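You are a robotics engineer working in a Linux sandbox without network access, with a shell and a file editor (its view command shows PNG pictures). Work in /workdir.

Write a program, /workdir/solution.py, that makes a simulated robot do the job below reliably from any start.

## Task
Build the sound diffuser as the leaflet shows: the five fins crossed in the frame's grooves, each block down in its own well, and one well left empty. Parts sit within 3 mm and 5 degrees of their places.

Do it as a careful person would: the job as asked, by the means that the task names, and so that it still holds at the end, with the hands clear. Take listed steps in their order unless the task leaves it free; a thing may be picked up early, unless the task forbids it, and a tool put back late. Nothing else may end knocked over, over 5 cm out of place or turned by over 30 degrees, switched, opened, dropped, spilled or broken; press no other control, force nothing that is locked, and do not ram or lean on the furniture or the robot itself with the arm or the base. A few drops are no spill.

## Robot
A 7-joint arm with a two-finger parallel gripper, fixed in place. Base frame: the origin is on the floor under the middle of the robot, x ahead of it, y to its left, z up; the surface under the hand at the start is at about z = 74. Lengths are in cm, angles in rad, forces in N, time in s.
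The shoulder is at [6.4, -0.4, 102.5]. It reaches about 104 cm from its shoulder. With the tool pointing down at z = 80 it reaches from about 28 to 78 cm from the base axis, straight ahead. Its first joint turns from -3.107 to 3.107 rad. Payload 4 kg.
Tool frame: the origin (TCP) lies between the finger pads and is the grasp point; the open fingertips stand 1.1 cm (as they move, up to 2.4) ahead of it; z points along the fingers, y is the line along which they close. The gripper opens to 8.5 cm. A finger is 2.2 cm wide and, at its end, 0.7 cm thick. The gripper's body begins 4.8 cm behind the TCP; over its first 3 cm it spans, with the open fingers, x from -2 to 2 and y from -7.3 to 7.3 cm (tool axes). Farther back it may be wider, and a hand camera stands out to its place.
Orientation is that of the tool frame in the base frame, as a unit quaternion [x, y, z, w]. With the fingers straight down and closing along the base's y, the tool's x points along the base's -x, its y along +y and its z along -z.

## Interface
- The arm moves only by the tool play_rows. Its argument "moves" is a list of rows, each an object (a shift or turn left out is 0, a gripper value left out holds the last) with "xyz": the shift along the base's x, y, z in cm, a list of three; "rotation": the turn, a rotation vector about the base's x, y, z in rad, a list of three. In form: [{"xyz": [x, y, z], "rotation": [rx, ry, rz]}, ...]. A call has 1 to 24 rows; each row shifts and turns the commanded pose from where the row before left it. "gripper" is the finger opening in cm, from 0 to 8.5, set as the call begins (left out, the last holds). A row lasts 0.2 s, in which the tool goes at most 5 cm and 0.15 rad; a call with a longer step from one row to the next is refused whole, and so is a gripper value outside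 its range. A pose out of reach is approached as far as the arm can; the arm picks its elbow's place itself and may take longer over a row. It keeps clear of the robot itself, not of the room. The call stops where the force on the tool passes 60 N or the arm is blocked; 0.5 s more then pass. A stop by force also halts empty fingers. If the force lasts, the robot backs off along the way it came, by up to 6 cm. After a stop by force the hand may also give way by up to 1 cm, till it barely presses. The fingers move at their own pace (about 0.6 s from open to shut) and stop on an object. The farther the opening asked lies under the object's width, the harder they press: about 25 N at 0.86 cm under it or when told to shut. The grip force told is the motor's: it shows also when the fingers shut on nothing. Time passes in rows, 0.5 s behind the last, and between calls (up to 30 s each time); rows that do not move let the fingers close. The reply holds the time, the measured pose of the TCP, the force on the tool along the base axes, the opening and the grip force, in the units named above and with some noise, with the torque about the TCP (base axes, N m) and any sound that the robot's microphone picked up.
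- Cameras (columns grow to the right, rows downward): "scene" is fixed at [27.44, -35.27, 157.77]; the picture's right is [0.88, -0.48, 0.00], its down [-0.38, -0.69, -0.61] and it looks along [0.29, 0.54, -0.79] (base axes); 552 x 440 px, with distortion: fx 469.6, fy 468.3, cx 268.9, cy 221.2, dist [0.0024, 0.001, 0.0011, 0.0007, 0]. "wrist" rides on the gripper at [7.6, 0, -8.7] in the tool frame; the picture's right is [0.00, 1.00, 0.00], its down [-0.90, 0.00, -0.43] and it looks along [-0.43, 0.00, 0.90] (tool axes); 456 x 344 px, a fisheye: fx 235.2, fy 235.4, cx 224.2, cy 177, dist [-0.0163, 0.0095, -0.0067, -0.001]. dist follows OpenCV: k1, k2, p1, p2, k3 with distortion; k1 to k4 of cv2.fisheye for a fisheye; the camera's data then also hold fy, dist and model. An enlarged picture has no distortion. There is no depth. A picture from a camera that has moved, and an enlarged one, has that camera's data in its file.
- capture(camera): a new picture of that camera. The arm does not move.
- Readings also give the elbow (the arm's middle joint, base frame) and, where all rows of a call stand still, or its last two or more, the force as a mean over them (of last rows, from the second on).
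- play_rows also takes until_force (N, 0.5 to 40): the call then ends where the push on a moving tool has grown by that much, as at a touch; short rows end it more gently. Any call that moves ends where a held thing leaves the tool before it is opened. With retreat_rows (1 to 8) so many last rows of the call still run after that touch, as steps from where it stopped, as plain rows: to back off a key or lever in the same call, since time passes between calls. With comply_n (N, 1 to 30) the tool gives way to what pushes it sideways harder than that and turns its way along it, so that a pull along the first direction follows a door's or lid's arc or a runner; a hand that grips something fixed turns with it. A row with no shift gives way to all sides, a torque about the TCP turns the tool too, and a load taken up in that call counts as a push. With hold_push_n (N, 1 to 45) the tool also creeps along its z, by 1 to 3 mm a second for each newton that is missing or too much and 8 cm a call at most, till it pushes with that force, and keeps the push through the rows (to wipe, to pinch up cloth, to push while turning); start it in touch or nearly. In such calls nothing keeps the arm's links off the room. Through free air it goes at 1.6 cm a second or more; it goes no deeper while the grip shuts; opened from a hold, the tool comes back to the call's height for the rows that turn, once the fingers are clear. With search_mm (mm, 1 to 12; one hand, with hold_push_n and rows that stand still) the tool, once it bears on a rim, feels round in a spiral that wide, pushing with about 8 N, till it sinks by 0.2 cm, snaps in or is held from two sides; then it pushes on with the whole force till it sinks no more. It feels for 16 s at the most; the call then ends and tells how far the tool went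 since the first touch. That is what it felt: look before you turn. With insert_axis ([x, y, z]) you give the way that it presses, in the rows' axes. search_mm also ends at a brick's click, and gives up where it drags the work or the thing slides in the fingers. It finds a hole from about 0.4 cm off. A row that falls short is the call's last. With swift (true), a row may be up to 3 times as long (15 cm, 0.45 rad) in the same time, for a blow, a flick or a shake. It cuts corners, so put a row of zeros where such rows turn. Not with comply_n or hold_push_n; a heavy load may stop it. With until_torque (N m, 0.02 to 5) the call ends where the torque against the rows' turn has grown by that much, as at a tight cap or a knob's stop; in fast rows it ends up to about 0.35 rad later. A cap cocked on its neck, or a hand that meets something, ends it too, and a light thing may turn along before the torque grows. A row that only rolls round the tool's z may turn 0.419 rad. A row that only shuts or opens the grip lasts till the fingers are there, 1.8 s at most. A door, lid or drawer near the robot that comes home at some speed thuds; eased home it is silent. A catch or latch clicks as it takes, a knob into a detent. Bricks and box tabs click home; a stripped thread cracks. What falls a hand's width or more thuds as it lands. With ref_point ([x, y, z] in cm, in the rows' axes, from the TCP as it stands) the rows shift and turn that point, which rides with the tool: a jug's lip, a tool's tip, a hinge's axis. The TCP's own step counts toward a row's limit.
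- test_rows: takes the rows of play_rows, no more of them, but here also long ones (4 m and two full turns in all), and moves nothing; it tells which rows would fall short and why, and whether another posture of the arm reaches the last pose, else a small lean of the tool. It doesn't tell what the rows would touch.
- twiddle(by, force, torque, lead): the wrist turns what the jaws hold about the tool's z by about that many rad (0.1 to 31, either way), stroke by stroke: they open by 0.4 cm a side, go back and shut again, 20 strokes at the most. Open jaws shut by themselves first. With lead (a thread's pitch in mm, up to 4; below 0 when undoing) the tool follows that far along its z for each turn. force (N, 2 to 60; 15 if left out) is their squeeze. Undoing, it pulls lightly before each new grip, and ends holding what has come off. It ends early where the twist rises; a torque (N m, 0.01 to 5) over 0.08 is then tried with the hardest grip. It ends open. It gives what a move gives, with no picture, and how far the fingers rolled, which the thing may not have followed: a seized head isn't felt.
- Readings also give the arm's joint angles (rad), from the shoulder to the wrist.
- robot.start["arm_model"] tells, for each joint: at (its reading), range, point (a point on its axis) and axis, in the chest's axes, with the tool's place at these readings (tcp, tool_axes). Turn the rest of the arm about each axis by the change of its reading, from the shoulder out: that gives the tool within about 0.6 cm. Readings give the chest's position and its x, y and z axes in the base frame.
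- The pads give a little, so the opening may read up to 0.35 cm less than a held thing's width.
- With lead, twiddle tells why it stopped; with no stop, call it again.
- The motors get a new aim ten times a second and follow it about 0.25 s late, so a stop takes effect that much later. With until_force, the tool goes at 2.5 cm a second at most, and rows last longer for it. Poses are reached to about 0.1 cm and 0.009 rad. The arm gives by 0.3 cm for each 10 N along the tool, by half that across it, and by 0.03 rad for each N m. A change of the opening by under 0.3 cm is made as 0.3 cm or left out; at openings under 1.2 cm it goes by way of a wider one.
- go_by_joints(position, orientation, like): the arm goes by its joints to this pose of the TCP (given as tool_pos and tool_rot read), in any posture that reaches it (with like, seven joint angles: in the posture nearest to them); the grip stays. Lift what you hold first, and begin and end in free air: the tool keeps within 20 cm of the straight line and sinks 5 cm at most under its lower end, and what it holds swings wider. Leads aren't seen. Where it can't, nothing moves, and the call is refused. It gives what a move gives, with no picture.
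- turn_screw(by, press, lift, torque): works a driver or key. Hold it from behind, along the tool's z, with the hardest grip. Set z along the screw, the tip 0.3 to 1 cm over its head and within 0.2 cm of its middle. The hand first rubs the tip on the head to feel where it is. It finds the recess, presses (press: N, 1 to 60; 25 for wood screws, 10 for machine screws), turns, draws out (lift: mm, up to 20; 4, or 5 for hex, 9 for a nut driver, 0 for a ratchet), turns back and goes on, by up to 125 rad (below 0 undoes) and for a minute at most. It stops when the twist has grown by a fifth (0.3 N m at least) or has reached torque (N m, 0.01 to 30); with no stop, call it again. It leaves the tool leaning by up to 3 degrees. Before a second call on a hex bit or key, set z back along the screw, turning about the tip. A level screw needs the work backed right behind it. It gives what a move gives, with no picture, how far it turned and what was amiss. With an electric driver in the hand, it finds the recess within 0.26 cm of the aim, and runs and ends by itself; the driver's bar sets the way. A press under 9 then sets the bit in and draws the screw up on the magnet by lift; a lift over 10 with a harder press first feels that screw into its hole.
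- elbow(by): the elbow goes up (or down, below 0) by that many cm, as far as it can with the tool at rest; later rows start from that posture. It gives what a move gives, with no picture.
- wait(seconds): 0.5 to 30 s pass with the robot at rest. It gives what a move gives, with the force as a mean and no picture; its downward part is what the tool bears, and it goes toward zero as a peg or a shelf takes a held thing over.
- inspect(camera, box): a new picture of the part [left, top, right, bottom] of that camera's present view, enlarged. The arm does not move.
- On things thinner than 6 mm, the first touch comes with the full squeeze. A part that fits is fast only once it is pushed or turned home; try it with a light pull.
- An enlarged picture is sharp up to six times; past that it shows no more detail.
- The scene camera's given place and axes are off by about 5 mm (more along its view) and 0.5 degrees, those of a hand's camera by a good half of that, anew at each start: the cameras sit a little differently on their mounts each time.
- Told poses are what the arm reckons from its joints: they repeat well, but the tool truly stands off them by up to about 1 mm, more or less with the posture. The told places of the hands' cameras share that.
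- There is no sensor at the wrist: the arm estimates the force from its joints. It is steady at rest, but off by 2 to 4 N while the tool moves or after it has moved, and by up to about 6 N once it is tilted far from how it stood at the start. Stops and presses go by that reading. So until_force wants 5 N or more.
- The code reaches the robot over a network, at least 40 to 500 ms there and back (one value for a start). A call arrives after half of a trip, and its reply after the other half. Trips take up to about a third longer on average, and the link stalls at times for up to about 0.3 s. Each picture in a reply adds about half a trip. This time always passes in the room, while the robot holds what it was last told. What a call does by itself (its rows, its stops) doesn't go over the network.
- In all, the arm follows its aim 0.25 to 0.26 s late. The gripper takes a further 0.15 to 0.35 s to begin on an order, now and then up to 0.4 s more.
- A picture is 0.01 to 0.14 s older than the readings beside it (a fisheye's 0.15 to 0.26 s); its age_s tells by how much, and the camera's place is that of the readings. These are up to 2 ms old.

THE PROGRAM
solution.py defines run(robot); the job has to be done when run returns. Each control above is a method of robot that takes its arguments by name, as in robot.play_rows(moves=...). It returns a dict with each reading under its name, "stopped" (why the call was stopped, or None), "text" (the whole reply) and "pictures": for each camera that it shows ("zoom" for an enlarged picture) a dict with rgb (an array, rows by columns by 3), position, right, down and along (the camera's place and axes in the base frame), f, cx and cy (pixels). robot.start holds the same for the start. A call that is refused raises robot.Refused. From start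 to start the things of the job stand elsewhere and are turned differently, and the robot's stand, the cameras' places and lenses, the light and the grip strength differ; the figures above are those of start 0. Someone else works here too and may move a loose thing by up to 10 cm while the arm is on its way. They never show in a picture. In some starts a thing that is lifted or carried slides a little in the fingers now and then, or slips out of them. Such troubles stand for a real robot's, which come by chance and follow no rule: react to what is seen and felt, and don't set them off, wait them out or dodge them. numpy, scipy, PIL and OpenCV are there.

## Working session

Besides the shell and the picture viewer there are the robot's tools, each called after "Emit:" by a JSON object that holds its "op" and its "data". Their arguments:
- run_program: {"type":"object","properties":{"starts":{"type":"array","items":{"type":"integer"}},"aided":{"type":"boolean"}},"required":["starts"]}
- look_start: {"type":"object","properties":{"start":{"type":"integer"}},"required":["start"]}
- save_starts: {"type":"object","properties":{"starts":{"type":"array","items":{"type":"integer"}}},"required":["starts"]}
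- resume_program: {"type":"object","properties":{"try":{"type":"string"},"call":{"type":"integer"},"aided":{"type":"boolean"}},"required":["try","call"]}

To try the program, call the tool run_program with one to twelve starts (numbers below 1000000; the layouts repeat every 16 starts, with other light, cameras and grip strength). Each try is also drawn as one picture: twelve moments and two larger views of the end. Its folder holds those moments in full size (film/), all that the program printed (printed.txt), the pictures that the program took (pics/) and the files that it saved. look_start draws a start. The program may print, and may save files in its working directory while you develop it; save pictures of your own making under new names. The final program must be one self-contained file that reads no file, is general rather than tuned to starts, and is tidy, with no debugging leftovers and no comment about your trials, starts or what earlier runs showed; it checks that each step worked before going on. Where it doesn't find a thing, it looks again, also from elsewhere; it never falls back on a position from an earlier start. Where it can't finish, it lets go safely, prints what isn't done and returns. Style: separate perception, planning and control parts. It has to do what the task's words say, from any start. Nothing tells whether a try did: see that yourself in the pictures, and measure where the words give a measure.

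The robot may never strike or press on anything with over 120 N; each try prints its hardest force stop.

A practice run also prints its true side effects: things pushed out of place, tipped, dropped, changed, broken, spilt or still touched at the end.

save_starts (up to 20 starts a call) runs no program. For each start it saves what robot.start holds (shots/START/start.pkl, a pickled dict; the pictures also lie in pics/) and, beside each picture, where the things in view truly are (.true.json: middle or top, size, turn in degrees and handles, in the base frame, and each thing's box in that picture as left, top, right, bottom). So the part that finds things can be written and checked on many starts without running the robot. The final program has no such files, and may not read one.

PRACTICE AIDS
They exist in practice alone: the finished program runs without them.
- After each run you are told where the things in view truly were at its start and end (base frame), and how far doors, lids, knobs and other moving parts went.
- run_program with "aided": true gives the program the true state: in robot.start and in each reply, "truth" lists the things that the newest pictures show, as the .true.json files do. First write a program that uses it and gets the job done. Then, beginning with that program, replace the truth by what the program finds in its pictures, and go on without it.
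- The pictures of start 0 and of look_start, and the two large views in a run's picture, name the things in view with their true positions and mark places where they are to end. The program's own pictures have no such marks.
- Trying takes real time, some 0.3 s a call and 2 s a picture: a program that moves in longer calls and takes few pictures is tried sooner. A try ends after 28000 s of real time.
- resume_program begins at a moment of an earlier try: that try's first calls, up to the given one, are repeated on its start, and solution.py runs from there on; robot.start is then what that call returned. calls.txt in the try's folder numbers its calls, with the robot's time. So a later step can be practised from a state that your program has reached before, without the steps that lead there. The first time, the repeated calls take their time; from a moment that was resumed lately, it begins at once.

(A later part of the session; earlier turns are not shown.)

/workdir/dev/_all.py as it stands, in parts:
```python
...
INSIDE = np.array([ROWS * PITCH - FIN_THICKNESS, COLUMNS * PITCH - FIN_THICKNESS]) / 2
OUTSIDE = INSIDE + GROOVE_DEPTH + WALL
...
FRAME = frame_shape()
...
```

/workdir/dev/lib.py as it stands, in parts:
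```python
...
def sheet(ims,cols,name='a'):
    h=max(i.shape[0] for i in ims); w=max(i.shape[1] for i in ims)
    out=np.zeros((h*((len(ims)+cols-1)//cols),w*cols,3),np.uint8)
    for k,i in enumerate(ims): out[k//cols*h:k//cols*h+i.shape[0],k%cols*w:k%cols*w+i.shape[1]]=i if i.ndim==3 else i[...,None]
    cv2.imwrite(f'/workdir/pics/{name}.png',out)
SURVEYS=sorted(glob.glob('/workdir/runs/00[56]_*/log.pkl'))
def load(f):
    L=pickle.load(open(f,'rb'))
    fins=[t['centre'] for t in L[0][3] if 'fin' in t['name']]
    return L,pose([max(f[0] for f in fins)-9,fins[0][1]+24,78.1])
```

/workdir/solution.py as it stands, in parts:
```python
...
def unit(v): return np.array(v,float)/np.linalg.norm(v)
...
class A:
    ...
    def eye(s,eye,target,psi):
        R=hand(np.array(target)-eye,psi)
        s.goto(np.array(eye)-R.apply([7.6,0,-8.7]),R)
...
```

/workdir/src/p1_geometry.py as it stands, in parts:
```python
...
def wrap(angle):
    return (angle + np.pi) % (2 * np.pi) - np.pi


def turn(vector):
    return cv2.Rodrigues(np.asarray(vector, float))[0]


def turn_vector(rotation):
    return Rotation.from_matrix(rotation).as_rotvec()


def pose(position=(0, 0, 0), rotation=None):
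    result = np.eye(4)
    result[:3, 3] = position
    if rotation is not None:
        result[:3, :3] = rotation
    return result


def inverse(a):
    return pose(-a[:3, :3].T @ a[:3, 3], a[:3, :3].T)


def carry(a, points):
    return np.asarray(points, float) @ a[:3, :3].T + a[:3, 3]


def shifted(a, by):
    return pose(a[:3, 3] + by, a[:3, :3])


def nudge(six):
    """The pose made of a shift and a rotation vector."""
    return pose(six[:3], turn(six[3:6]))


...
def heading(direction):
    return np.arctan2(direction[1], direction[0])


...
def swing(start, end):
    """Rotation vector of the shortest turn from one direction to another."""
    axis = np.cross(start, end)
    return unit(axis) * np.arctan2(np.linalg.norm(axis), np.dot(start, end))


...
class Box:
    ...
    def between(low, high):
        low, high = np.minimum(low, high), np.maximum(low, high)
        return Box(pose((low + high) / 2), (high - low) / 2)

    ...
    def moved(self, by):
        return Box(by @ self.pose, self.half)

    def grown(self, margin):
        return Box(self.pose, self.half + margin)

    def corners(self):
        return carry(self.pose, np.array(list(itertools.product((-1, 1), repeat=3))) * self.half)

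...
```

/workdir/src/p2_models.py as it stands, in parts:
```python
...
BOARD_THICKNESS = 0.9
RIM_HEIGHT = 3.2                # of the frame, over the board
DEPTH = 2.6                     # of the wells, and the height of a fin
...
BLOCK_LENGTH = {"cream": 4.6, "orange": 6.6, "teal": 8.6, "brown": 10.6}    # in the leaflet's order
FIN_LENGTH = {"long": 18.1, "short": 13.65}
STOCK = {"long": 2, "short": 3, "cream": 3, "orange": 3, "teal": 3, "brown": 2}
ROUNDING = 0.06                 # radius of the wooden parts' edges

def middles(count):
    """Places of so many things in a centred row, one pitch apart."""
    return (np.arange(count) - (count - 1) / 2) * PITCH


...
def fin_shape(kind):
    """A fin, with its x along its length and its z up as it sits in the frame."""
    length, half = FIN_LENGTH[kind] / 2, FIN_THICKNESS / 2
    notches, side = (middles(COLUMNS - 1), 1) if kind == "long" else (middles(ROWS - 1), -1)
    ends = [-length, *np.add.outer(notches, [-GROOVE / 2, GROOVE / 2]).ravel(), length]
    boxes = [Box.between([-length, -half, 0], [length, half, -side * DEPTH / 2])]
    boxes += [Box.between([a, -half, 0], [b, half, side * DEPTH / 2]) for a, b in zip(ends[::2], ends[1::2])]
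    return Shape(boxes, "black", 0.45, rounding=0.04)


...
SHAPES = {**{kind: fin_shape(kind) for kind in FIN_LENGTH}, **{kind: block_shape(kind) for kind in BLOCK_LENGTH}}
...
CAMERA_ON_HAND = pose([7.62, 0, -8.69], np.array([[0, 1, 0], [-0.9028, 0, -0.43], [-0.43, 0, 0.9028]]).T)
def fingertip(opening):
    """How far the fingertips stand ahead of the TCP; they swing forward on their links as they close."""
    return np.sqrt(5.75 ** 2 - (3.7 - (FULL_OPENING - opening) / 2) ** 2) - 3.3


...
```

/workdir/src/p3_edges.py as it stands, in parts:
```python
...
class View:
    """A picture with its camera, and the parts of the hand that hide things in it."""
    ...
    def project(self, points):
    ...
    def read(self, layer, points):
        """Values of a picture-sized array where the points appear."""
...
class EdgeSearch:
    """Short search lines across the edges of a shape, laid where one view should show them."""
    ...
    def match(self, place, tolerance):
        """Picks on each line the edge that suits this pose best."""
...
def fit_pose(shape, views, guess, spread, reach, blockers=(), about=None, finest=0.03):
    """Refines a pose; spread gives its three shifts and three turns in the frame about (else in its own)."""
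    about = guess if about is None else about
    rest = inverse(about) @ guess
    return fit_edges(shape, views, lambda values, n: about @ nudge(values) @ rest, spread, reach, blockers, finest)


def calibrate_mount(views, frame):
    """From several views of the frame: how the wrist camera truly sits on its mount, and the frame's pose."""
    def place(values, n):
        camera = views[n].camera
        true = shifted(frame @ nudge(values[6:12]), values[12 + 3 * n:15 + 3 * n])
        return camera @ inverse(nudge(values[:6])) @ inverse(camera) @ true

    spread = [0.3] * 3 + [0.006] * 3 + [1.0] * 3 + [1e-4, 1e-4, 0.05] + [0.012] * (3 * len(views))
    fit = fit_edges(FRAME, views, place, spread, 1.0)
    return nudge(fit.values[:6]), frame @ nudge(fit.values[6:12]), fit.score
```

View /workdir/pics/a.png

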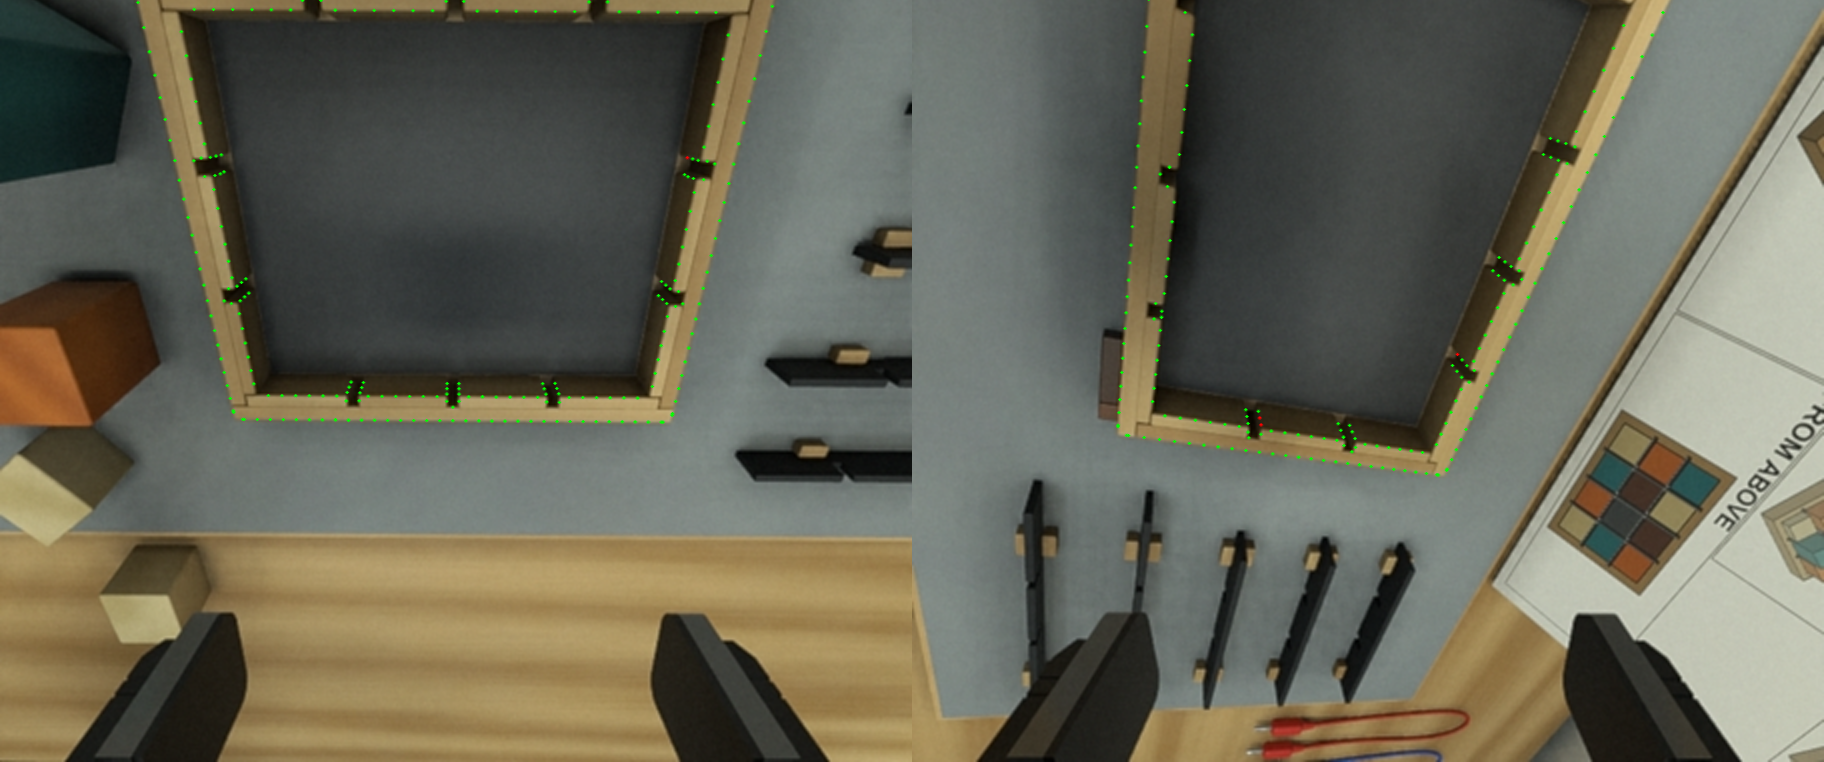

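```bash
cd /workdir/dev; cat > t2.py <<'E'
import lib
from lib import *
from collections import defaultdict
G=defaultdict(list)
data=[]
for f in SURVEYS:
    L,F=load(f)
    V=[View(p,None,8.5) for t,p,r,tr in L if t=='frame']
    M,F2,s=calibrate_mount(V,F)
    data+=[(View(p,M,8.5),F2) for t,p,r,tr in L if t=='frame']
L=pickle.load(open('../runs/004_start0/log.pkl','rb'))
M,F2,s=calibrate_mount([View(L[i][0],None,8.5) for i in (3,8,13,18,23,28)],pose([60.7,14,78.2])); print(M[:3,3],F2[:3,3])
hi=[]
for i in (3,8,13,18,23,28):
    v=View(L[i][0],M,8.5); vs=[View(L[i+k][0],M,8.5) for k in range(1,5)]
    hi.append((vs,F2))
for name,sets in (('lo',[([v],F) for v,F in data]),('hi',hi)):
  G=defaultdict(list)
  for vs,F in sets:
    x=fit_pose(FRAME,vs,F,[.2,.2,.2,.01,.01,.01],.3)
    for v in vs:
        s=EdgeSearch(v,FRAME,x.pose,0.15,())
        if not s.count: continue
        s.match(x.pose,0.06)
        d=((s.found-s.start)*s.across).sum(1)
        al=np.abs(s.along@x.pose[:3,:3]).argmax(1)
        for p,a,o,dd,m in zip(s.point,al,s.outline,d,s.merit):
            if m<.3: continue
            if a==2: k='vert_out' if abs(p[0])>OUTSIDE[0]-.2 else 'vert_groove'
            else:
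                b=1-a
                k=('out' if abs(p[b])>OUTSIDE[b]-.2 else 'back' if abs(p[b])>INSIDE[b]+.3 else 'in' if abs(p[b])>INSIDE[b]-.2 else f'groove{round(abs(p[b]),1) if name=="lo" and 0 else ""}')+'xy'[b]
            G[k,bool(o)].append(dd)
  for k in sorted(G): print(name,k,len(G[k]),round(np.median(G[k]),3),round(np.std(G[k]),3))
E
python3 t2.py
```

```text
[-0.02   0.161  0.014] [60.692 14.02  78.179]
lo ('backx', False) 81 0.001 0.009
lo ('backx', True) 27 -0.002 0.005
lo ('backy', False) 161 -0.012 0.013
lo ('backy', True) 27 -0.006 0.017
lo ('groovex', False) 193 0.041 0.013
lo ('groovex', True) 218 0.02 0.01
lo ('groovey', False) 270 0.035 0.011
lo ('groovey', True) 378 0.02 0.011
lo ('inx', False) 1944 0.017 0.011
lo ('inx', True) 582 0.006 0.007
lo ('iny', False) 1430 0.03 0.015
lo ('iny', True) 422 0.004 0.005
lo ('outx', True) 3546 0.012 0.01
lo ('outy', True) 2251 0.017 0.013
lo ('vert_groove', False) 882 0.018 0.035
lo ('vert_groove', True) 1268 0.005 0.027
hi ('backx', False) 4 -0.002 0.012
hi ('backx', True) 5 0.009 0.004
hi ('backy', False) 6 -0.005 0.026
hi ('backy', True) 11 -0.003 0.013
hi ('groovex', False) 14 0.034 0.011
hi ('groovex', True) 23 0.014 0.006
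hi ('groovey', False) 26 0.033 0.011
hi ('groovey', True) 33 0.016 0.012
hi ('inx', False) 107 0.022 0.005
hi ('inx', True) 111 0.003 0.004
hi ('iny', False) 48 0.019 0.008
hi ('iny', True) 102 -0.001 0.004
hi ('outx', False) 72 0.002 0.005
hi ('outx', True) 224 0.01 0.009
hi ('outy', False) 58 0.003 0.005
hi ('outy', True) 151 0.002 0.011
hi ('vert_groove', False) 63 0.018 0.035
hi ('vert_groove', True) 81 0.003 0.01
hi ('vert_out', True) 38 -0.007 0.005
```

```bash
cd /workdir/src; sed -i 's/^ROUNDING = 0.06 /ROUNDING = 0.03 /; s/, rounding=0.04)/)/; s/^RIM_HEIGHT = 3.2 /RIM_HEIGHT = 3.4 /' p2_models.py
python3 - <<'E'
import re
s=open('p3_edges.py').read()
s=s.replace("""        true = shifted(frame @ nudge(values[6:12]), values[12 + 3 * n:15 + 3 * n])
""","""        true = frame @ nudge(values[6:12]) @ nudge(values[12 + 6 * n:18 + 6 * n])
""").replace("[0.012] * (3 * len(views))","([0.012] * 3 + [0.001] * 3) * len(views)")
open('p3_edges.py','w').write(s)
E
cat > p6_control.py <<'E'
# ======================================================================================================
# Control
# ======================================================================================================

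class Lost(Trouble):
    """The held part has left the fingers."""


class Arm:
    """Moves the hand and takes pictures."""

    def __init__(self, robot):
        self.robot = robot
        self.mount = pose()
        self.holding = False
        self._read(robot.start)

    def _read(self, reply):
        self.tool = pose(reply["tool_pos"], Rotation.from_quat(reply["tool_rot"]).as_matrix())
        self.opening, self.joints = reply["opening"], reply["joint angles"]
        self.force, self.stopped = np.array(reply["contact_force"]), reply["stopped"]

    def _rows(self, path):
        poses = [self.tool, *path]
        return [{"xyz": (b[:3, 3] - a[:3, 3]).tolist(), "rotation": turn_vector(b[:3, :3] @ a[:3, :3].T).tolist()}
                for a, b in zip(poses, poses[1:])]

    def _play(self, path, **options):
        rows = self._rows(path)
        for first in range(0, len(rows), 24):
            self._read(self.robot.play_rows(moves=rows[first:first + 24], **options))
            if self.stopped:
                break

    def go(self, *targets, speed=3.5):
        """Moves through free air."""
        path = []
        for start, end in zip([self.tool, *targets], targets):
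            path += steps(start, end, speed, 0.13) + [end]
        self._play(path)

    def feel(self, target, force, speed=0.4):
        """Moves slowly and stops at a touch. Tells whether it touched."""
        self._play(steps(self.tool, target, speed, 0.03), until_force=force)
        return bool(self.stopped)

    def grip(self, opening):
        self._read(self.robot.play_rows(moves=[{"xyz": [0, 0, 0]}] * 3, gripper=float(opening)))

    def picture(self, points=None):
        """A wrist picture: the whole of it, or enlarged around the points."""
        whole = self.robot.start["pictures"]["wrist"]
        if points is None:
            return self.robot.capture(camera="wrist")["pictures"]["wrist"]
        camera = self.tool @ CAMERA_ON_HAND
        now = dict(whole, position=camera[:3, 3], right=camera[:3, 0], down=camera[:3, 1], along=camera[:3, 2])
        view = View(now, self.mount)
        pixels = view.project(points)
        low, high = np.maximum(pixels.min(0) - 5, [70, 0]), np.minimum(pixels.max(0) + 5, view.size - [70, 70])
        box = [int(v) for v in (*low, *np.maximum(high, low + 20))]
        return self.robot.inspect(camera="wrist", box=box)["pictures"]["zoom"]

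    def look(self, points=None):
        return View(self.picture(points), self.mount, self.opening)


E
cat > p5_planning.py <<'E'
# ======================================================================================================
# Planning
# ======================================================================================================

BASE_AXIS = np.array([6.0, 0, 0])
DOWN = np.diag([1.0, -1.0, -1.0])


def hand_rotation(fingers, yaw):
    """The hand with its fingers along a direction, and its camera toward yaw once it is swung upright."""
    return turn(swing(-Z, unit(fingers))) @ turn(yaw * Z) @ DOWN


def hand_yaw(tool):
    return heading(turn(swing(tool[:3, 2], -Z)) @ tool[:3, 0])


def steps(start, end, length, angle):
    """Poses from start to end; the hand turns the way round that keeps the last joint off its stops."""
    bearings = [heading(tool[:3, 3] - BASE_AXIS) for tool in (start, end)]
    yaw = hand_yaw(start)
    roll = wrap(hand_yaw(end) - bearings[1]) - wrap(yaw - bearings[0]) + wrap(bearings[1] - bearings[0])
    tilt, way = swing(start[:3, 2], end[:3, 2]), end[:3, 3] - start[:3, 3]
    count = int(np.ceil(max(np.linalg.norm(way) / length, (abs(roll) + np.linalg.norm(tilt)) / angle, 1)))
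    return [pose(start[:3, 3] + share * way, hand_rotation(turn(share * tilt) @ start[:3, 2], yaw + share * roll))
            for share in np.arange(1, count + 1) / count]


E
cd ../dev; cat > build.sh <<'E'
#!/bin/bash
# build.sh [extra]: concatenates the parts (and a dev tail) into solution.py
cd /workdir; cat src/p*.py > solution.py; for x in "$@"; do cat dev/$x >> solution.py; done; python3 -m py_compile solution.py
E
chmod +x build.sh; cat > x1.py <<'E'
import pickle
np.set_printoptions(precision=3,suppress=True,linewidth=200)
LOG=[]
def run(robot):
    try: run2(robot)
    finally: pickle.dump(LOG,open('log.pkl','wb'))
def run2(robot):
    a=Arm(robot); r=robot.start
    truth=r['truth']
    fins=[t['centre'] for t in truth if 'fin' in t['name']]
    F=np.array([max(f[0] for f in fins)-9,fins[0][1]+24,78.3])
    az=np.arctan2(F[1],F[0]-6)
    p=np.array([6+42*np.cos(az),42*np.sin(az),106])
    a._read(robot.go_by_joints(position=list(p),orientation=list(Rotation.from_matrix(hand_rotation(-Z,az)).as_quat()),like=[-az,.3,0,1.45,0,1.4,0]))
    V=[]
    for e,psi in (((6,0,22),0),((0,9,22),1.57),((-7,4,22),2.3+az),((0,-9,22),-1.57),((-8,-8,19),-2.3+az)):
        R=hand_rotation(-np.array(e),psi); a.go(pose(F+e-R@CAMERA_ON_HAND[:3,3],R)); V.append(a.look(carry(pose(F),FRAME.hull.corners())))
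    a.mount,frame,s=calibrate_mount(V,pose(F)); print('mount',a.mount[:3,3],frame[:3,3],s)
    def look(tag,pts,extra):
        pic=a.picture(pts); LOG.append((tag,pic,a.mount,a.opening,a.tool,extra)); return View(pic,a.mount,a.opening)
    jobs=[]
    for i,f in enumerate(fins):
        kind='long' if i<2 else 'short'
        T=pose(f,turn(-np.pi/2*Z))
        goal=pose([middles(2)[i],0,-1.3],turn(-np.pi/2*Z)) if i<2 else pose([0,middles(3)[i-2],-1.3])
        jobs.append((kind,T,goal,pose([0,0,1.3-1.7+fingertip(.4)],DOWN),2.5,0,1.6))
    for c,xy,(ri,ci) in (('cream',(48.2,40.6),(2,2)),('cream',(41.2,23.0),(0,0)),('orange',(56.3,30),(0,1)),('teal',(66.3,30),(1,0))):
        t=[t for t in truth if c in t['name'] and np.allclose(t['centre'][:2],xy,atol=.3)][0]
        h=BLOCK_LENGTH[c]/2
        T=pose(t['centre'],turn((np.radians(t['yaw']+45)%(np.pi/2)-np.pi/4)*Z))
        jobs.append((c,T,pose([middles(3)[ri],middles(4)[ci],h-2.6]),pose([0,0,h-(1.7 if c=='cream' else 2.6)+fingertip(3.9)],DOWN),5.6,3.0,4.7))
    placed=[]
    for kind,T,goal,G,wide,shut,free in jobs:
        S=SHAPES[kind]; isfin=kind in FIN_LENGTH
        a.go(shifted(a.tool,(93-a.tool[2,3])*Z),shifted(T@G,(93-(T@G)[2,3])*Z),shifted(T@G,4*Z)); a.grip(wide)
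        v=look('pre',carry(T,S.hull.grown(.8).corners()),(kind,T))
        x=fit_pose(S,[v],T,[.3,.3,.03,.003,.003,.03],.5); print(kind,'pre',x.values,round(x.score,2)); T=x.pose
        a.feel(T@G,15); print('   at',a.tool[:3,3]-(T@G)[:3,3],a.stopped,a.force); a.grip(shut); print('   grip',a.opening,a.force)
        held=inverse(a.tool)@T
        a.feel(shifted(a.tool,2*Z),20); print('   lift',a.stopped,a.force)
        here=frame
        end=here@goal@inverse(held)
        a.go(shifted(a.tool,(95-a.tool[2,3])*Z),shifted(end,(95-end[2,3])*Z),shifted(end,3.4*Z))
        for k in range(2):
            v1=look('hoverF',carry(here,FRAME.hull.corners()),(kind,here,held)); v2=look('hoverP',carry(a.tool@held,S.hull.grown(.3).corners()),(kind,here,held))
            x=fit_pose(S,[v2],a.tool@held,[.3,.1,.2,.005,.03,.005],.4,about=a.tool); held=inverse(a.tool)@x.pose
            bl=[S.hull.moved(x.pose).grown(.15)]+[b.moved(here) for b in placed]
            y=fit_pose(FRAME,[v1],frame,[.1,.1,.1,.003,.003,.005],.3,bl); here=y.pose
            print('   held',x.values[:3],x.values[3:]*1000,round(x.score,2),x.count,held[1,3].round(3),'frame',y.values[:3],y.values[3:]*1000,round(y.score,2),y.count)
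            end=here@goal@inverse(held); want=shifted(end,2.95*Z)
            pts=carry(held,S.hull.corners()[::2])
            errs=[]
            for j in range(8):
                a._play([want]); e=np.abs((carry(a.tool,pts)-carry(want,pts))[:,:2]).max(); errs.append(e)
                if e<0.03: break
            print('   settle',np.array(errs))
        t=a.feel(shifted(a.tool,-.8*Z),8,.15); print('   enter',t,a.stopped,a.tool[:3,3]-end[:3,3],a.force)
        if not t:
            t=a.feel(shifted(end,-.4*Z),8,.3); print('   seat',t,a.stopped,a.tool[:3,3]-end[:3,3],a.force)
        a.grip(free); a.feel(shifted(a.tool,3*Z),20); a.go(shifted(a.tool,5*Z))
        look('after',carry(here,FRAME.hull.corners()),(kind,here,goal))
        if not isfin: placed.append(S.hull.moved(goal).grown(.15))
        if kind=='teal':
            z=robot.capture(camera='scene')
    a.go(pose([45,0,100],hand_rotation(-Z,0)))
    for psi,op in ((0,8.5),(1.57,8.5),(.8,3.9),(-1.57,.4)):
        a.go(pose([45,0,92],hand_rotation(-Z,psi))); a.grip(op)
        sv=View(r['pictures']['scene']); px=sv.project(carry(a.tool,Box.between([-10,-10,-28],[10,10,3]).corners()))
        box=np.clip([*px.min(0),*px.max(0)],0,[552,440,552,440]).astype(int).tolist()
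        LOG.append(('hand',robot.inspect(camera='scene',box=box)['pictures']['zoom'],None,a.opening,a.tool,None))
E
./build.sh x1.py
```

```text
(no output)
```

Emit:
{"op": "run_program", "data": {"starts": [0], "aided": true}}

```text
start 0: the program crashed; ended at 290 s after 203 calls; force stops 0; side effects: none; picture: runs/007_start0/film.png
truly, at the start (base frame, cm): long fin middle [49.7, -10.0, 76.2], turned -90.0 degrees; long fin middle [54.7, -10.0, 76.2], turned -90.0 degrees; short fin middle [59.7, -10.0, 76.2], turned -90.0 degrees; short fin middle [64.7, -10.0, 76.2], turned -90.0 degrees; short fin middle [69.7, -10.0, 76.2], turned -90.0 degrees; cream block middle [41.1, 48.5, 76.7], turned 102.0 degrees; cream block middle [48.2, 40.6, 77.2], turned 84.0 degrees; cream block middle [41.2, 23.0, 76.3], turned 75.0 degrees; orange block middle [56.3, 45.0, 78.2], turned -90.0 degrees; orange block middle [56.3, 37.5, 78.2], turned -90.0 degrees; orange block middle [56.3, 30.0, 78.2], turned -90.0 degrees; teal block middle [63.9, 45.0, 79.2], turned -90.0 degrees; teal block middle [62.5, 38.8, 79.2], turned 6.0 degrees; teal block middle [66.3, 30.0, 79.2], turned -94.0 degrees; brown block middle [71.5, 45.0, 80.2], turned -90.0 degrees; brown block middle [71.5, 37.5, 80.2], turned -90.0 degrees
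truly, at the end (base frame, cm): long fin middle [58.4, 14.1, 77.0], turned -90.0 degrees; long fin middle [62.8, 14.1, 77.0], turned -90.0 degrees; short fin middle [60.6, 9.7, 77.0], turned 0.0 degrees; short fin middle [60.6, 14.1, 77.0], turned 0.0 degrees; short fin middle [60.4, 18.5, 78.7], turned 0.0 degrees; cream block middle [41.1, 48.5, 76.7], turned 102.0 degrees; cream block middle [65.0, 16.3, 78.0], turned 91.0 degrees; cream block middle [50.6, 13.2, 77.2], turned 85.0 degrees; orange block middle [56.3, 45.0, 78.2], turned -90.0 degrees; orange block middle [56.3, 37.5, 78.2], turned -90.0 degrees; orange block middle [56.3, 30.0, 78.2], turned -90.0 degrees; teal block middle [63.9, 45.0, 79.2], turned -90.0 degrees; teal block middle [62.5, 38.8, 79.2], turned 6.0 degrees; teal block middle [66.3, 30.0, 79.2], turned -94.0 degrees; brown block middle [71.5, 45.0, 80.2], turned -90.0 degrees; brown block middle [71.5, 37.5, 80.2], turned -90.0 degrees
73 0.053 0.043 0.033 0.121 0.054 0.043 0.046]
   held [-0.031  0.007  0.001] [-0.015 -0.81   0.175] 0.66 25 0.034 frame [-0.14   0.016  0.128] [0.168 1.131 0.243] 0.74 135
   settle [0.075 0.072 0.087 0.049 0.032 0.029]
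   enter False None [0.003 0.024 2.386] [-1.5  1.4  4.3]
   seat True stopped in row 7: the force on the tool changed by as much as was asked; the commanded pose now lies on the row's line, as far along as the tool got [0.013 0.044 1.546] [0.5 1.  2.1]
cream pre [-0.152  0.04  -0.027  0.     0.003 -0.009] 0.6
   at [-0.021  0.036  0.07 ] None [0.8 1.7 1.4]
   grip 3.88 [0.  2.  1.4]
   lift None [ 0.5  1.3 -0.4]
   held [-0.134 -0.046 -0.045] [-2.513 25.06   0.681] 0.79 39 0.009 frame [-0.199  0.058  0.123] [-0.557  1.244  0.515] 0.7 173
   settle [0.062 0.052 0.095 0.063 0.053 0.063 0.05  0.061]
   held [-0.014  0.016  0.025] [-1.355  1.31   0.582] 0.79 39 0.029 frame [-0.2    0.045  0.107] [-0.341  2.405  0.654] 0.69 179
   settle [0.071 0.103 0.061 0.091 0.037 0.11  0.057 0.042]
   enter False None [ 0.012 -0.004  2.177] [0.2 1.  0.3]
   seat True stopped in row 9: the force on the tool changed by as much as was asked; the commanded pose now lies on the row's line, as far along as the tool got [-0.028  0.016  0.677] [-0.7  0.4  0.5]
cream pre [-0.126  0.012 -0.01  -0.     0.002 -0.002] 0.56
   at [ 0.052 -0.032 -0.057] None [1.8 0.2 0.3]
   grip 3.88 [1.  0.1 0.6]
   lift None [ 0.6  0.5 -1.7]
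   held [-0.034  0.051 -0.057] [-0.016 14.563  0.66 ] 0.17 37 0.036 frame [-0.072  0.111 -0.014] [-0.721 -0.854 -0.134] 0.8 249
Traceback (most recent call last):
  File "solution.py", line 539, in run
    try: run2(robot)
         ~~~~^^^^^^^
  File "solution.py", line 588, in run2
    a._play([want]); e=np.abs((carry(a.tool,pts)-carry(want,pts))[:,:2]).max(); errs.append(e)
    ~~~~~~~^^^^^^^^
  File "solution.py", line 499, in _play
    self._read(self.robot.play_rows(moves=rows[first:first + 24], **options))
               ~~~~~~~~~~~~~~~~~~~~^^^^^^^^^^^^^^^^^^^^^^^^^^^^^^^^^^^^^^^^^
Refused: row 1 steps farther than a row can; nothing moved
```

```bash
cd /workdir/dev; cut -c1-150 ../runs/007_start0/printed.txt | sed 's/the force on the tool changed by as much as was asked; the commanded pose now lies on the row.s line, as far.*//' | head -62; cat > t3.py <<'E'
from lib import *
L=pickle.load(open('../runs/007_start0/log.pkl','rb'))
print(len(L))
ims=[View(L[i][1]).rgb[...,::-1].astype(np.uint8) for i in (0,3,4,15,16,29,33,34)]
sheet(ims,4)
E
python3 t3.py; grep -c . ../runs/007_start0/calls.txt
```

```text
mount [0.017 0.31  0.013] [60.713 14.027 78.206] 0.7842807930555413
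long pre [-0.106  0.018  0.004  0.    -0.    -0.   ] 0.73
   at [ 0.022  0.003 -0.113] None [-0.7  0.4  0. ]
   grip 0.4 [-0.9  0.5  0.3]
   lift None [0.4 1.  0.4]
   held [ 0.036 -0.058 -0.077] [0.131 8.303 0.588] 0.77 39 -0.031 frame [0.026 0.1   0.117] [ 0.228 -1.02  -0.28 ] 0.74 169
   settle [0.014]
   held [ 0.009 -0.044 -0.028] [0.15  1.852 0.734] 0.76 39 -0.075 frame [0.081 0.093 0.162] [ 0.659 -1.288 -0.774] 0.73 167
   settle [0.04  0.037 0.05  0.104 0.045 0.029]
   enter False None [-0.059 -0.04   2.143] [ 1.9 -0.6  1. ]
   seat False None [0.051 0.03  0.043] [-1.5 -1.   7.6]
long pre [-0.119  0.017  0.001 -0.    -0.    -0.001] 0.73
   at [ 0.033 -0.089 -0.07 ] None [ 0.8 -0.7  0.3]
   grip 0.4 [ 0.9 -1.1  0.4]
   lift None [-0.3  0.3  0.3]
   held [ 0.069 -0.06  -0.094] [-0.196 11.613 -0.439] 0.76 39 -0.03 frame [-0.024  0.128  0.146] [ 0.693  1.839 -0.442] 0.75 168
   settle [0.051 0.087 0.049 0.108 0.061 0.106 0.046 0.111]
   held [-0.025 -0.021 -0.019] [-0.429 -0.803 -1.601] 0.75 39 -0.05 frame [-0.011  0.138  0.153] [ 0.714  1.665 -0.505] 0.74 170
   settle [0.037 0.025]
   enter False None [ 0.001 -0.009  2.178] [ 1.1 -0.4  0.3]
   seat True stopped in row 9: 
short pre [ 0.041  0.019 -0.001 -0.     0.    -0.   ] 0.75
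   at [ 0.02  -0.059 -0.108] None [1.3 0.1 0.6]
   grip 0.4 [1.2 0.3 1. ]
   lift None [1.4 2.  0.1]
   held [-0.039 -0.005 -0.047] [0.016 4.413 1.179] 0.69 23 0.038 frame [-0.068  0.107  0.134] [0.687 0.866 0.324] 0.76 119
   settle [0.048 0.079 0.051 0.062 0.084 0.103 0.056 0.049]
   held [-0.018 -0.007 -0.044] [0.021 3.886 0.885] 0.71 23 0.031 frame [-0.088  0.114  0.127] [-0.302  0.134  0.303] 0.76 116
   settle [0.175 0.043 0.053 0.043 0.07  0.029]
   enter False None [0.049 0.001 2.156] [0.6 0.5 0.8]
   seat False None [-0.011  0.041  0.066] [-0.4 -0.1  7.4]
short pre [ 0.072  0.037 -0.001 -0.    -0.    -0.001] 0.75
   at [ 0.013  0.011 -0.048] None [ 0.2  0.1 -0.2]
   grip 0.4 [0.5 0.1 0.6]
   lift None [-1.   0.   0.5]
   held [ 0.043  0.014 -0.04 ] [-0.034  4.528  1.434] 0.69 25 0.018 frame [-0.117  0.059  0.135] [ 0.016  0.034 -0.127] 0.75 175
   settle [0.042 0.08  0.061 0.089 0.081 0.082 0.022]
   held [-0.026 -0.033 -0.045] [0.066 4.927 0.555] 0.69 25 -0.015 frame [-0.084  0.081  0.133] [ 0.326  0.146 -0.548] 0.75 172
   settle [0.054 0.058 0.086 0.064 0.039 0.066 0.078 0.079]
   enter False None [0.119 0.019 2.154] [ 2.9  1.  -0.2]
   seat False None [0.089 0.009 0.004] [ 2.4 -0.8  5.4]
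short pre [ 0.055  0.03   0.     0.001 -0.    -0.   ] 0.72
   at [0.012 0.005 0.031] None [-0.7  0.   0.3]
   grip 0.4 [-0.4 -0.1  1.4]
   lift None [-0.7  0.4 -0.8]
   held [ 0.073  0.014 -0.042] [-0.469  5.022  1.849] 0.7 26 0.027 frame [-0.157  0.015  0.108] [0.351 0.971 0.398] 0.75 140
   settle [0.073 0.053 0.043 0.033 0.121 0.054 0.043 0.046]
   held [-0.031  0.007  0.001] [-0.015 -0.81   0.175] 0.66 25 0.034 frame [-0.14   0.016  0.128] [0.168 1.131 0.243] 0.74 135
   settle [0.075 0.072 0.087 0.049 0.032 0.029]
   enter False None [0.003 0.024 2.386] [-1.5  1.4  4.3]
   seat True stopped in row 7: 
cream pre [-0.152  0.04  -0.027  0.     0.003 -0.009] 0.6
   at [-0.021  0.036  0.07 ] None [0.8 1.7 1.4]
   grip 3.88 [0.  2.  1.4]
   lift None [ 0.5  1.3 -0.4]
   held [-0.134 -0.046 -0.045] [-2.513 25.06   0.681] 0.79 39 0.009 frame [-0.199  0.058  0.123] [-0.557  1.244  0.515] 0.7 173
   settle [0.062 0.052 0.095 0.063 0.053 0.063 0.05  0.061]
   held [-0.014  0.016  0.025] [-1.355  1.31   0.582] 0.79 39 0.029 frame [-0.2    0.045  0.107] [-0.341  2.405  0.654] 0.69 179
   settle [0.071 0.103 0.061 0.091 0.037 0.11  0.057 0.042]
   enter False None [ 0.012 -0.004  2.177] [0.2 1.  0.3]
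   seat True stopped in row 9: 
cream pre [-0.126  0.012 -0.01  -0.     0.002 -0.002] 0.56
39
202
```

View /workdir/pics/a.png

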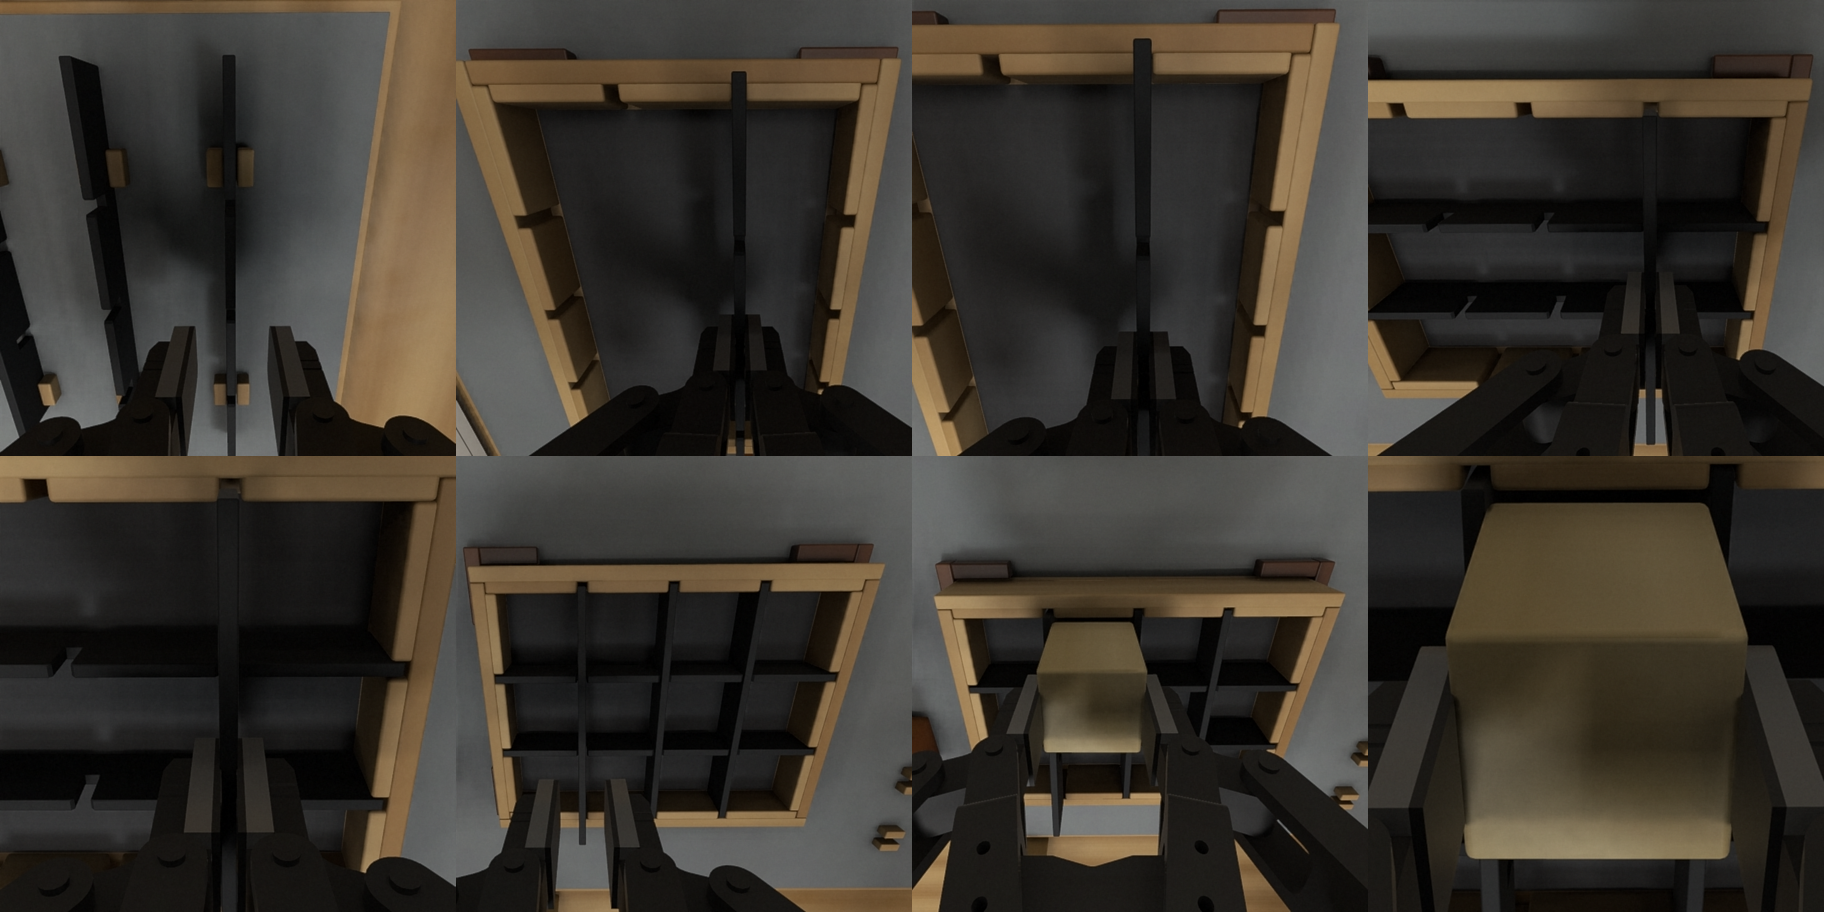

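```bash
cd /workdir/dev; cat > x2.py <<'E'
np.set_printoptions(precision=2,suppress=True,linewidth=220)
def run(robot):
    a=Arm(robot); az=.2
    a._read(robot.go_by_joints(position=[55,12,100],orientation=list(Rotation.from_matrix(hand_rotation(-Z,az)).as_quat()),like=[-az,.5,0,1.45,0,1.4,0]))
    a.go(pose([60,14,88],hand_rotation(-Z,0)))
    base=a.tool.copy()
    def err(c): return np.r_[(a.tool[:3,3]-base[:3,3]-c)*10, turn_vector(a.tool[:3,:3]@base[:3,:3].T)*1000]
    def play(rows,**k): a._read(robot.play_rows(moves=[dict(xyz=list(map(float,r[:3])),rotation=list(map(float,r[3:] or [0,0,0]))) for r in rows],**k))
    for name,rows,k in (('updown',[[0,0,1],[0,0,0],[0,0,-.5],[0,0,-.5]],{}),('slow',[[0,0,.9]]+[[0,0,-.1]]*9,{}),('force',[[0,0,.9]]+[[0,0,-.15]]*6,dict(until_force=8)),
                     ('diag',[[.5,.5,.5,.02,.02,.03],[0,0,0],[0,0,0],[-.5,-.5,-.5,-.02,-.02,-.03]],{}),
                     ('dither',[[s*.6**i*(-1)**i for s in (.8,.8,.8,.02,.02,.03)] for i in range(0)]+[list(np.array((.5,.5,.5,.02,.02,.03))*d) for d in np.diff([0]+[(-.62)**i for i in range(8)]+[0])],{})):
        print(name)
        for i in range(4): play(rows,**k); print('  ',err(0))
    for ax in (0,1,2):
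        c=np.zeros(3); out=[]
        for s in [1]*12+[-1]*12:
            d=np.eye(3)[ax]*.025*s*(-2 if ax==2 else 1); c+=d; play([list(d)]); out.append(err(0))
        print('axis',ax); print(np.array(out).T.round(1))
E
./build.sh x2.py
```

```text
(no output)
```

Emit:
{"op": "run_program", "data": {"starts": [0], "aided": true}}

```text
start 0: the program ran to its end; ended at 115 s after 94 calls; force stops 0; side effects: none; picture: runs/008_start0/film.png
truly, at the start (base frame, cm): long fin middle [49.7, -10.0, 76.2], turned -90.0 degrees; long fin middle [54.7, -10.0, 76.2], turned -90.0 degrees; short fin middle [59.7, -10.0, 76.2], turned -90.0 degrees; short fin middle [64.7, -10.0, 76.2], turned -90.0 degrees; short fin middle [69.7, -10.0, 76.2], turned -90.0 degrees; cream block middle [41.1, 48.5, 76.7], turned 102.0 degrees; cream block middle [48.2, 40.6, 77.2], turned 84.0 degrees; cream block middle [41.2, 23.0, 76.3], turned 75.0 degrees; orange block middle [56.3, 45.0, 78.2], turned -90.0 degrees; orange block middle [56.3, 37.5, 78.2], turned -90.0 degrees; orange block middle [56.3, 30.0, 78.2], turned -90.0 degrees; teal block middle [63.9, 45.0, 79.2], turned -90.0 degrees; teal block middle [62.5, 38.8, 79.2], turned 6.0 degrees; teal block middle [66.3, 30.0, 79.2], turned -94.0 degrees; brown block middle [71.5, 45.0, 80.2], turned -90.0 degrees; brown block middle [71.5, 37.5, 80.2], turned -90.0 degrees
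truly, at the end (base frame, cm): long fin middle [49.7, -10.0, 76.2], turned -90.0 degrees; long fin middle [54.7, -10.0, 76.2], turned -90.0 degrees; short fin middle [59.7, -10.0, 76.2], turned -90.0 degrees; short fin middle [64.7, -10.0, 76.2], turned -90.0 degrees; short fin middle [69.7, -10.0, 76.2], turned -90.0 degrees; cream block middle [41.1, 48.5, 76.7], turned 102.0 degrees; cream block middle [48.2, 40.6, 77.2], turned 84.0 degrees; cream block middle [41.2, 23.0, 76.3], turned 75.0 degrees; orange block middle [56.3, 45.0, 78.2], turned -90.0 degrees; orange block middle [56.3, 37.5, 78.2], turned -90.0 degrees; orange block middle [56.3, 30.0, 78.2], turned -90.0 degrees; teal block middle [63.9, 45.0, 79.2], turned -90.0 degrees; teal block middle [62.5, 38.8, 79.2], turned 6.0 degrees; teal block middle [66.3, 30.0, 79.2], turned -94.0 degrees; brown block middle [71.5, 45.0, 80.2], turned -90.0 degrees; brown block middle [71.5, 37.5, 80.2], turned -90.0 degrees
.  -2. ]
   [-0.4  -0.5   0.5   4.   -0.01  0.01]
   [-0.5  -0.4   0.2   2.    2.    0.01]
dither
   [-0.5  -0.4   0.3  -0.01 -0.    4.  ]
   [-0.2  -0.2   0.2   2.01  4.   -1.99]
   [-1.   -0.4  -0.4  -1.99  0.01 -2.01]
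   [-0.9  -0.8  -0.4  -2.    0.   -0.01]
axis 0
[[-0.9 -0.9  0.3  0.2  0.2  0.2  0.2  1.2  1.1  1.6  1.5  1.6  1.6  1.6  1.6  1.6  1.2  1.2  0.2  0.3 -0.1  0.   0.   0. ]
 [-0.8 -0.8 -0.4 -0.5 -0.6 -0.5 -0.5 -0.9 -0.8  0.1 -0.1 -0.1 -0.1  0.   0.   0.  -0.6 -0.2  0.1  0.1 -0.6 -0.6 -0.6 -0.6]
 [-0.4 -0.4 -0.5  0.  -0.1 -0.1 -0.1 -0.1 -0.2  0.  -0.1  0.   0.   0.   0.   0.   0.  -0.3 -0.2 -0.1 -0.4 -0.1 -0.2 -0.2]
 [-2.  -2.  -2.  -2.  -2.  -2.  -2.  -2.  -2.  -2.  -2.  -2.  -2.  -2.  -2.  -2.  -2.  -2.  -2.  -2.  -2.  -2.  -2.  -2. ]
 [ 0.   2.   2.   0.   2.   2.   0.   0.   2.   0.   2.   0.   2.   0.   0.   0.   0.   2.   0.   0.   2.   0.   2.   0. ]
 [-0.  -0.  -0.  -0.  -0.  -0.  -0.  -0.  -0.  -0.  -0.  -0.  -0.  -0.  -0.  -0.  -2.  -0.  -0.  -0.  -0.  -0.  -0.  -0. ]]
axis 1
[[ 0.  -1.3 -0.3 -0.5 -0.5 -0.5 -0.5 -0.5 -0.2 -0.3 -0.2 -1.3 -1.1 -1.2 -0.1 -0.2 -0.6 -0.5 -0.6 -0.6 -0.6 -0.6 -1.2 -1.1]
 [-0.6 -0.1  0.5  0.6  0.6  0.6  0.6  0.6  1.7  1.5  1.5  2.3  2.2  2.1  1.5  1.6  0.6  0.7  0.7  0.7  0.7  0.7 -0.3 -0.1]
 [-0.2 -0.4  0.  -0.4 -0.3 -0.4 -0.3 -0.3 -0.2 -0.3 -0.2 -0.1  0.  -0.1 -0.1 -0.2  0.   0.   0.   0.   0.   0.  -0.1  0. ]
 [-2.  -2.  -2.  -2.  -2.  -2.  -2.  -2.  -2.  -2.  -2.  -2.  -2.  -2.  -2.  -2.  -2.  -2.  -2.  -2.  -2.  -2.  -2.  -2. ]
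 [ 2.   2.   0.   2.   0.   2.   0.   0.   0.   2.   0.   2.   0.   2.   2.   2.   2.   0.   2.   2.   2.   2.   2.   0. ]
 [-0.  -0.  -0.  -0.  -0.  -0.  -0.  -0.  -0.  -0.  -0.  -0.  -0.  -0.  -0.  -0.  -0.  -0.  -0.  -0.  -0.  -0.  -0.  -0. ]]
axis 2
[[-0.5 -0.9 -0.8 -1.  -1.  -0.6 -0.6 -0.8 -0.7 -0.9 -0.8 -0.9 -0.8 -0.6 -0.6 -0.7 -0.8 -0.8 -0.8 -0.8 -0.9 -0.8 -0.8 -0.8]
 [-0.5 -0.3 -0.2 -0.2 -0.1 -0.1 -0.1 -0.2 -0.2 -0.1 -0.1 -0.1 -0.1 -0.2 -0.2 -0.1 -0.1 -0.2 -0.2  0.1  0.1 -0.1 -0.2  0. ]
 [-0.8 -1.6 -1.6 -2.5 -2.5 -3.2 -3.1 -4.4 -4.3 -5.4 -5.2 -6.2 -6.  -5.  -5.2 -4.1 -4.3 -3.  -3.2 -2.1 -2.3 -0.9 -1.1 -0.3]
 [-2.  -2.  -2.  -2.  -2.  -2.  -2.  -2.  -2.  -2.  -2.  -2.  -2.  -2.  -2.  -2.  -2.  -2.  -2.  -2.  -2.  -2.  -2.  -2. ]
 [ 2.   2.   2.   2.   2.   2.   2.   2.   2.   2.   0.   2.   0.   0.   2.   0.   2.   0.   0.   0.   2.   0.   0.   0. ]
 [-2.  -0.  -0.  -0.  -0.  -0.  -0.  -0.  -0.  -0.  -0.  -0.  -0.  -0.  -0.  -0.  -0.  -0.  -0.  -0.  -0.  -0.  -0.  -0. ]]
```

```bash
cd /workdir; head -26 runs/008_start0/printed.txt
```

```text
updown
   [-0.3  0.1 -0.5  0.   0.   0. ]
   [-0.5  0.3 -0.3  0.   0.   0. ]
   [-0.2  0.2 -0.1  0.   0.   0. ]
   [-0.5 -0.1  0.   0.   0.   0. ]
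slow
   [-0.2  -0.2   0.3   2.   -0.    0.01]
   [-0.4  -0.5  -0.3   2.   -0.    0.01]
   [-0.4   0.    0.2   2.   -0.    0.01]
   [-0.3  -0.2   0.3   2.   -0.    0.01]
force
   [-0.3   0.1   0.    2.   -0.    0.01]
   [-0.4  0.6 -0.2  0.   0.   0. ]
   [-0.5   0.    0.1   2.   -0.    0.01]
   [-0.1   0.1  -0.4   2.   -0.    0.01]
diag
   [-0.6   0.    0.4   3.99 -0.01  4.01]
   [ 0.  -0.6  0.3  2.  -2.  -2. ]
   [-0.4  -0.5   0.5   4.   -0.01  0.01]
   [-0.5  -0.4   0.2   2.    2.    0.01]
dither
   [-0.5  -0.4   0.3  -0.01 -0.    4.  ]
   [-0.2  -0.2   0.2   2.01  4.   -1.99]
   [-1.   -0.4  -0.4  -1.99  0.01 -2.01]
   [-0.9  -0.8  -0.4  -2.    0.   -0.01]
axis 0
```

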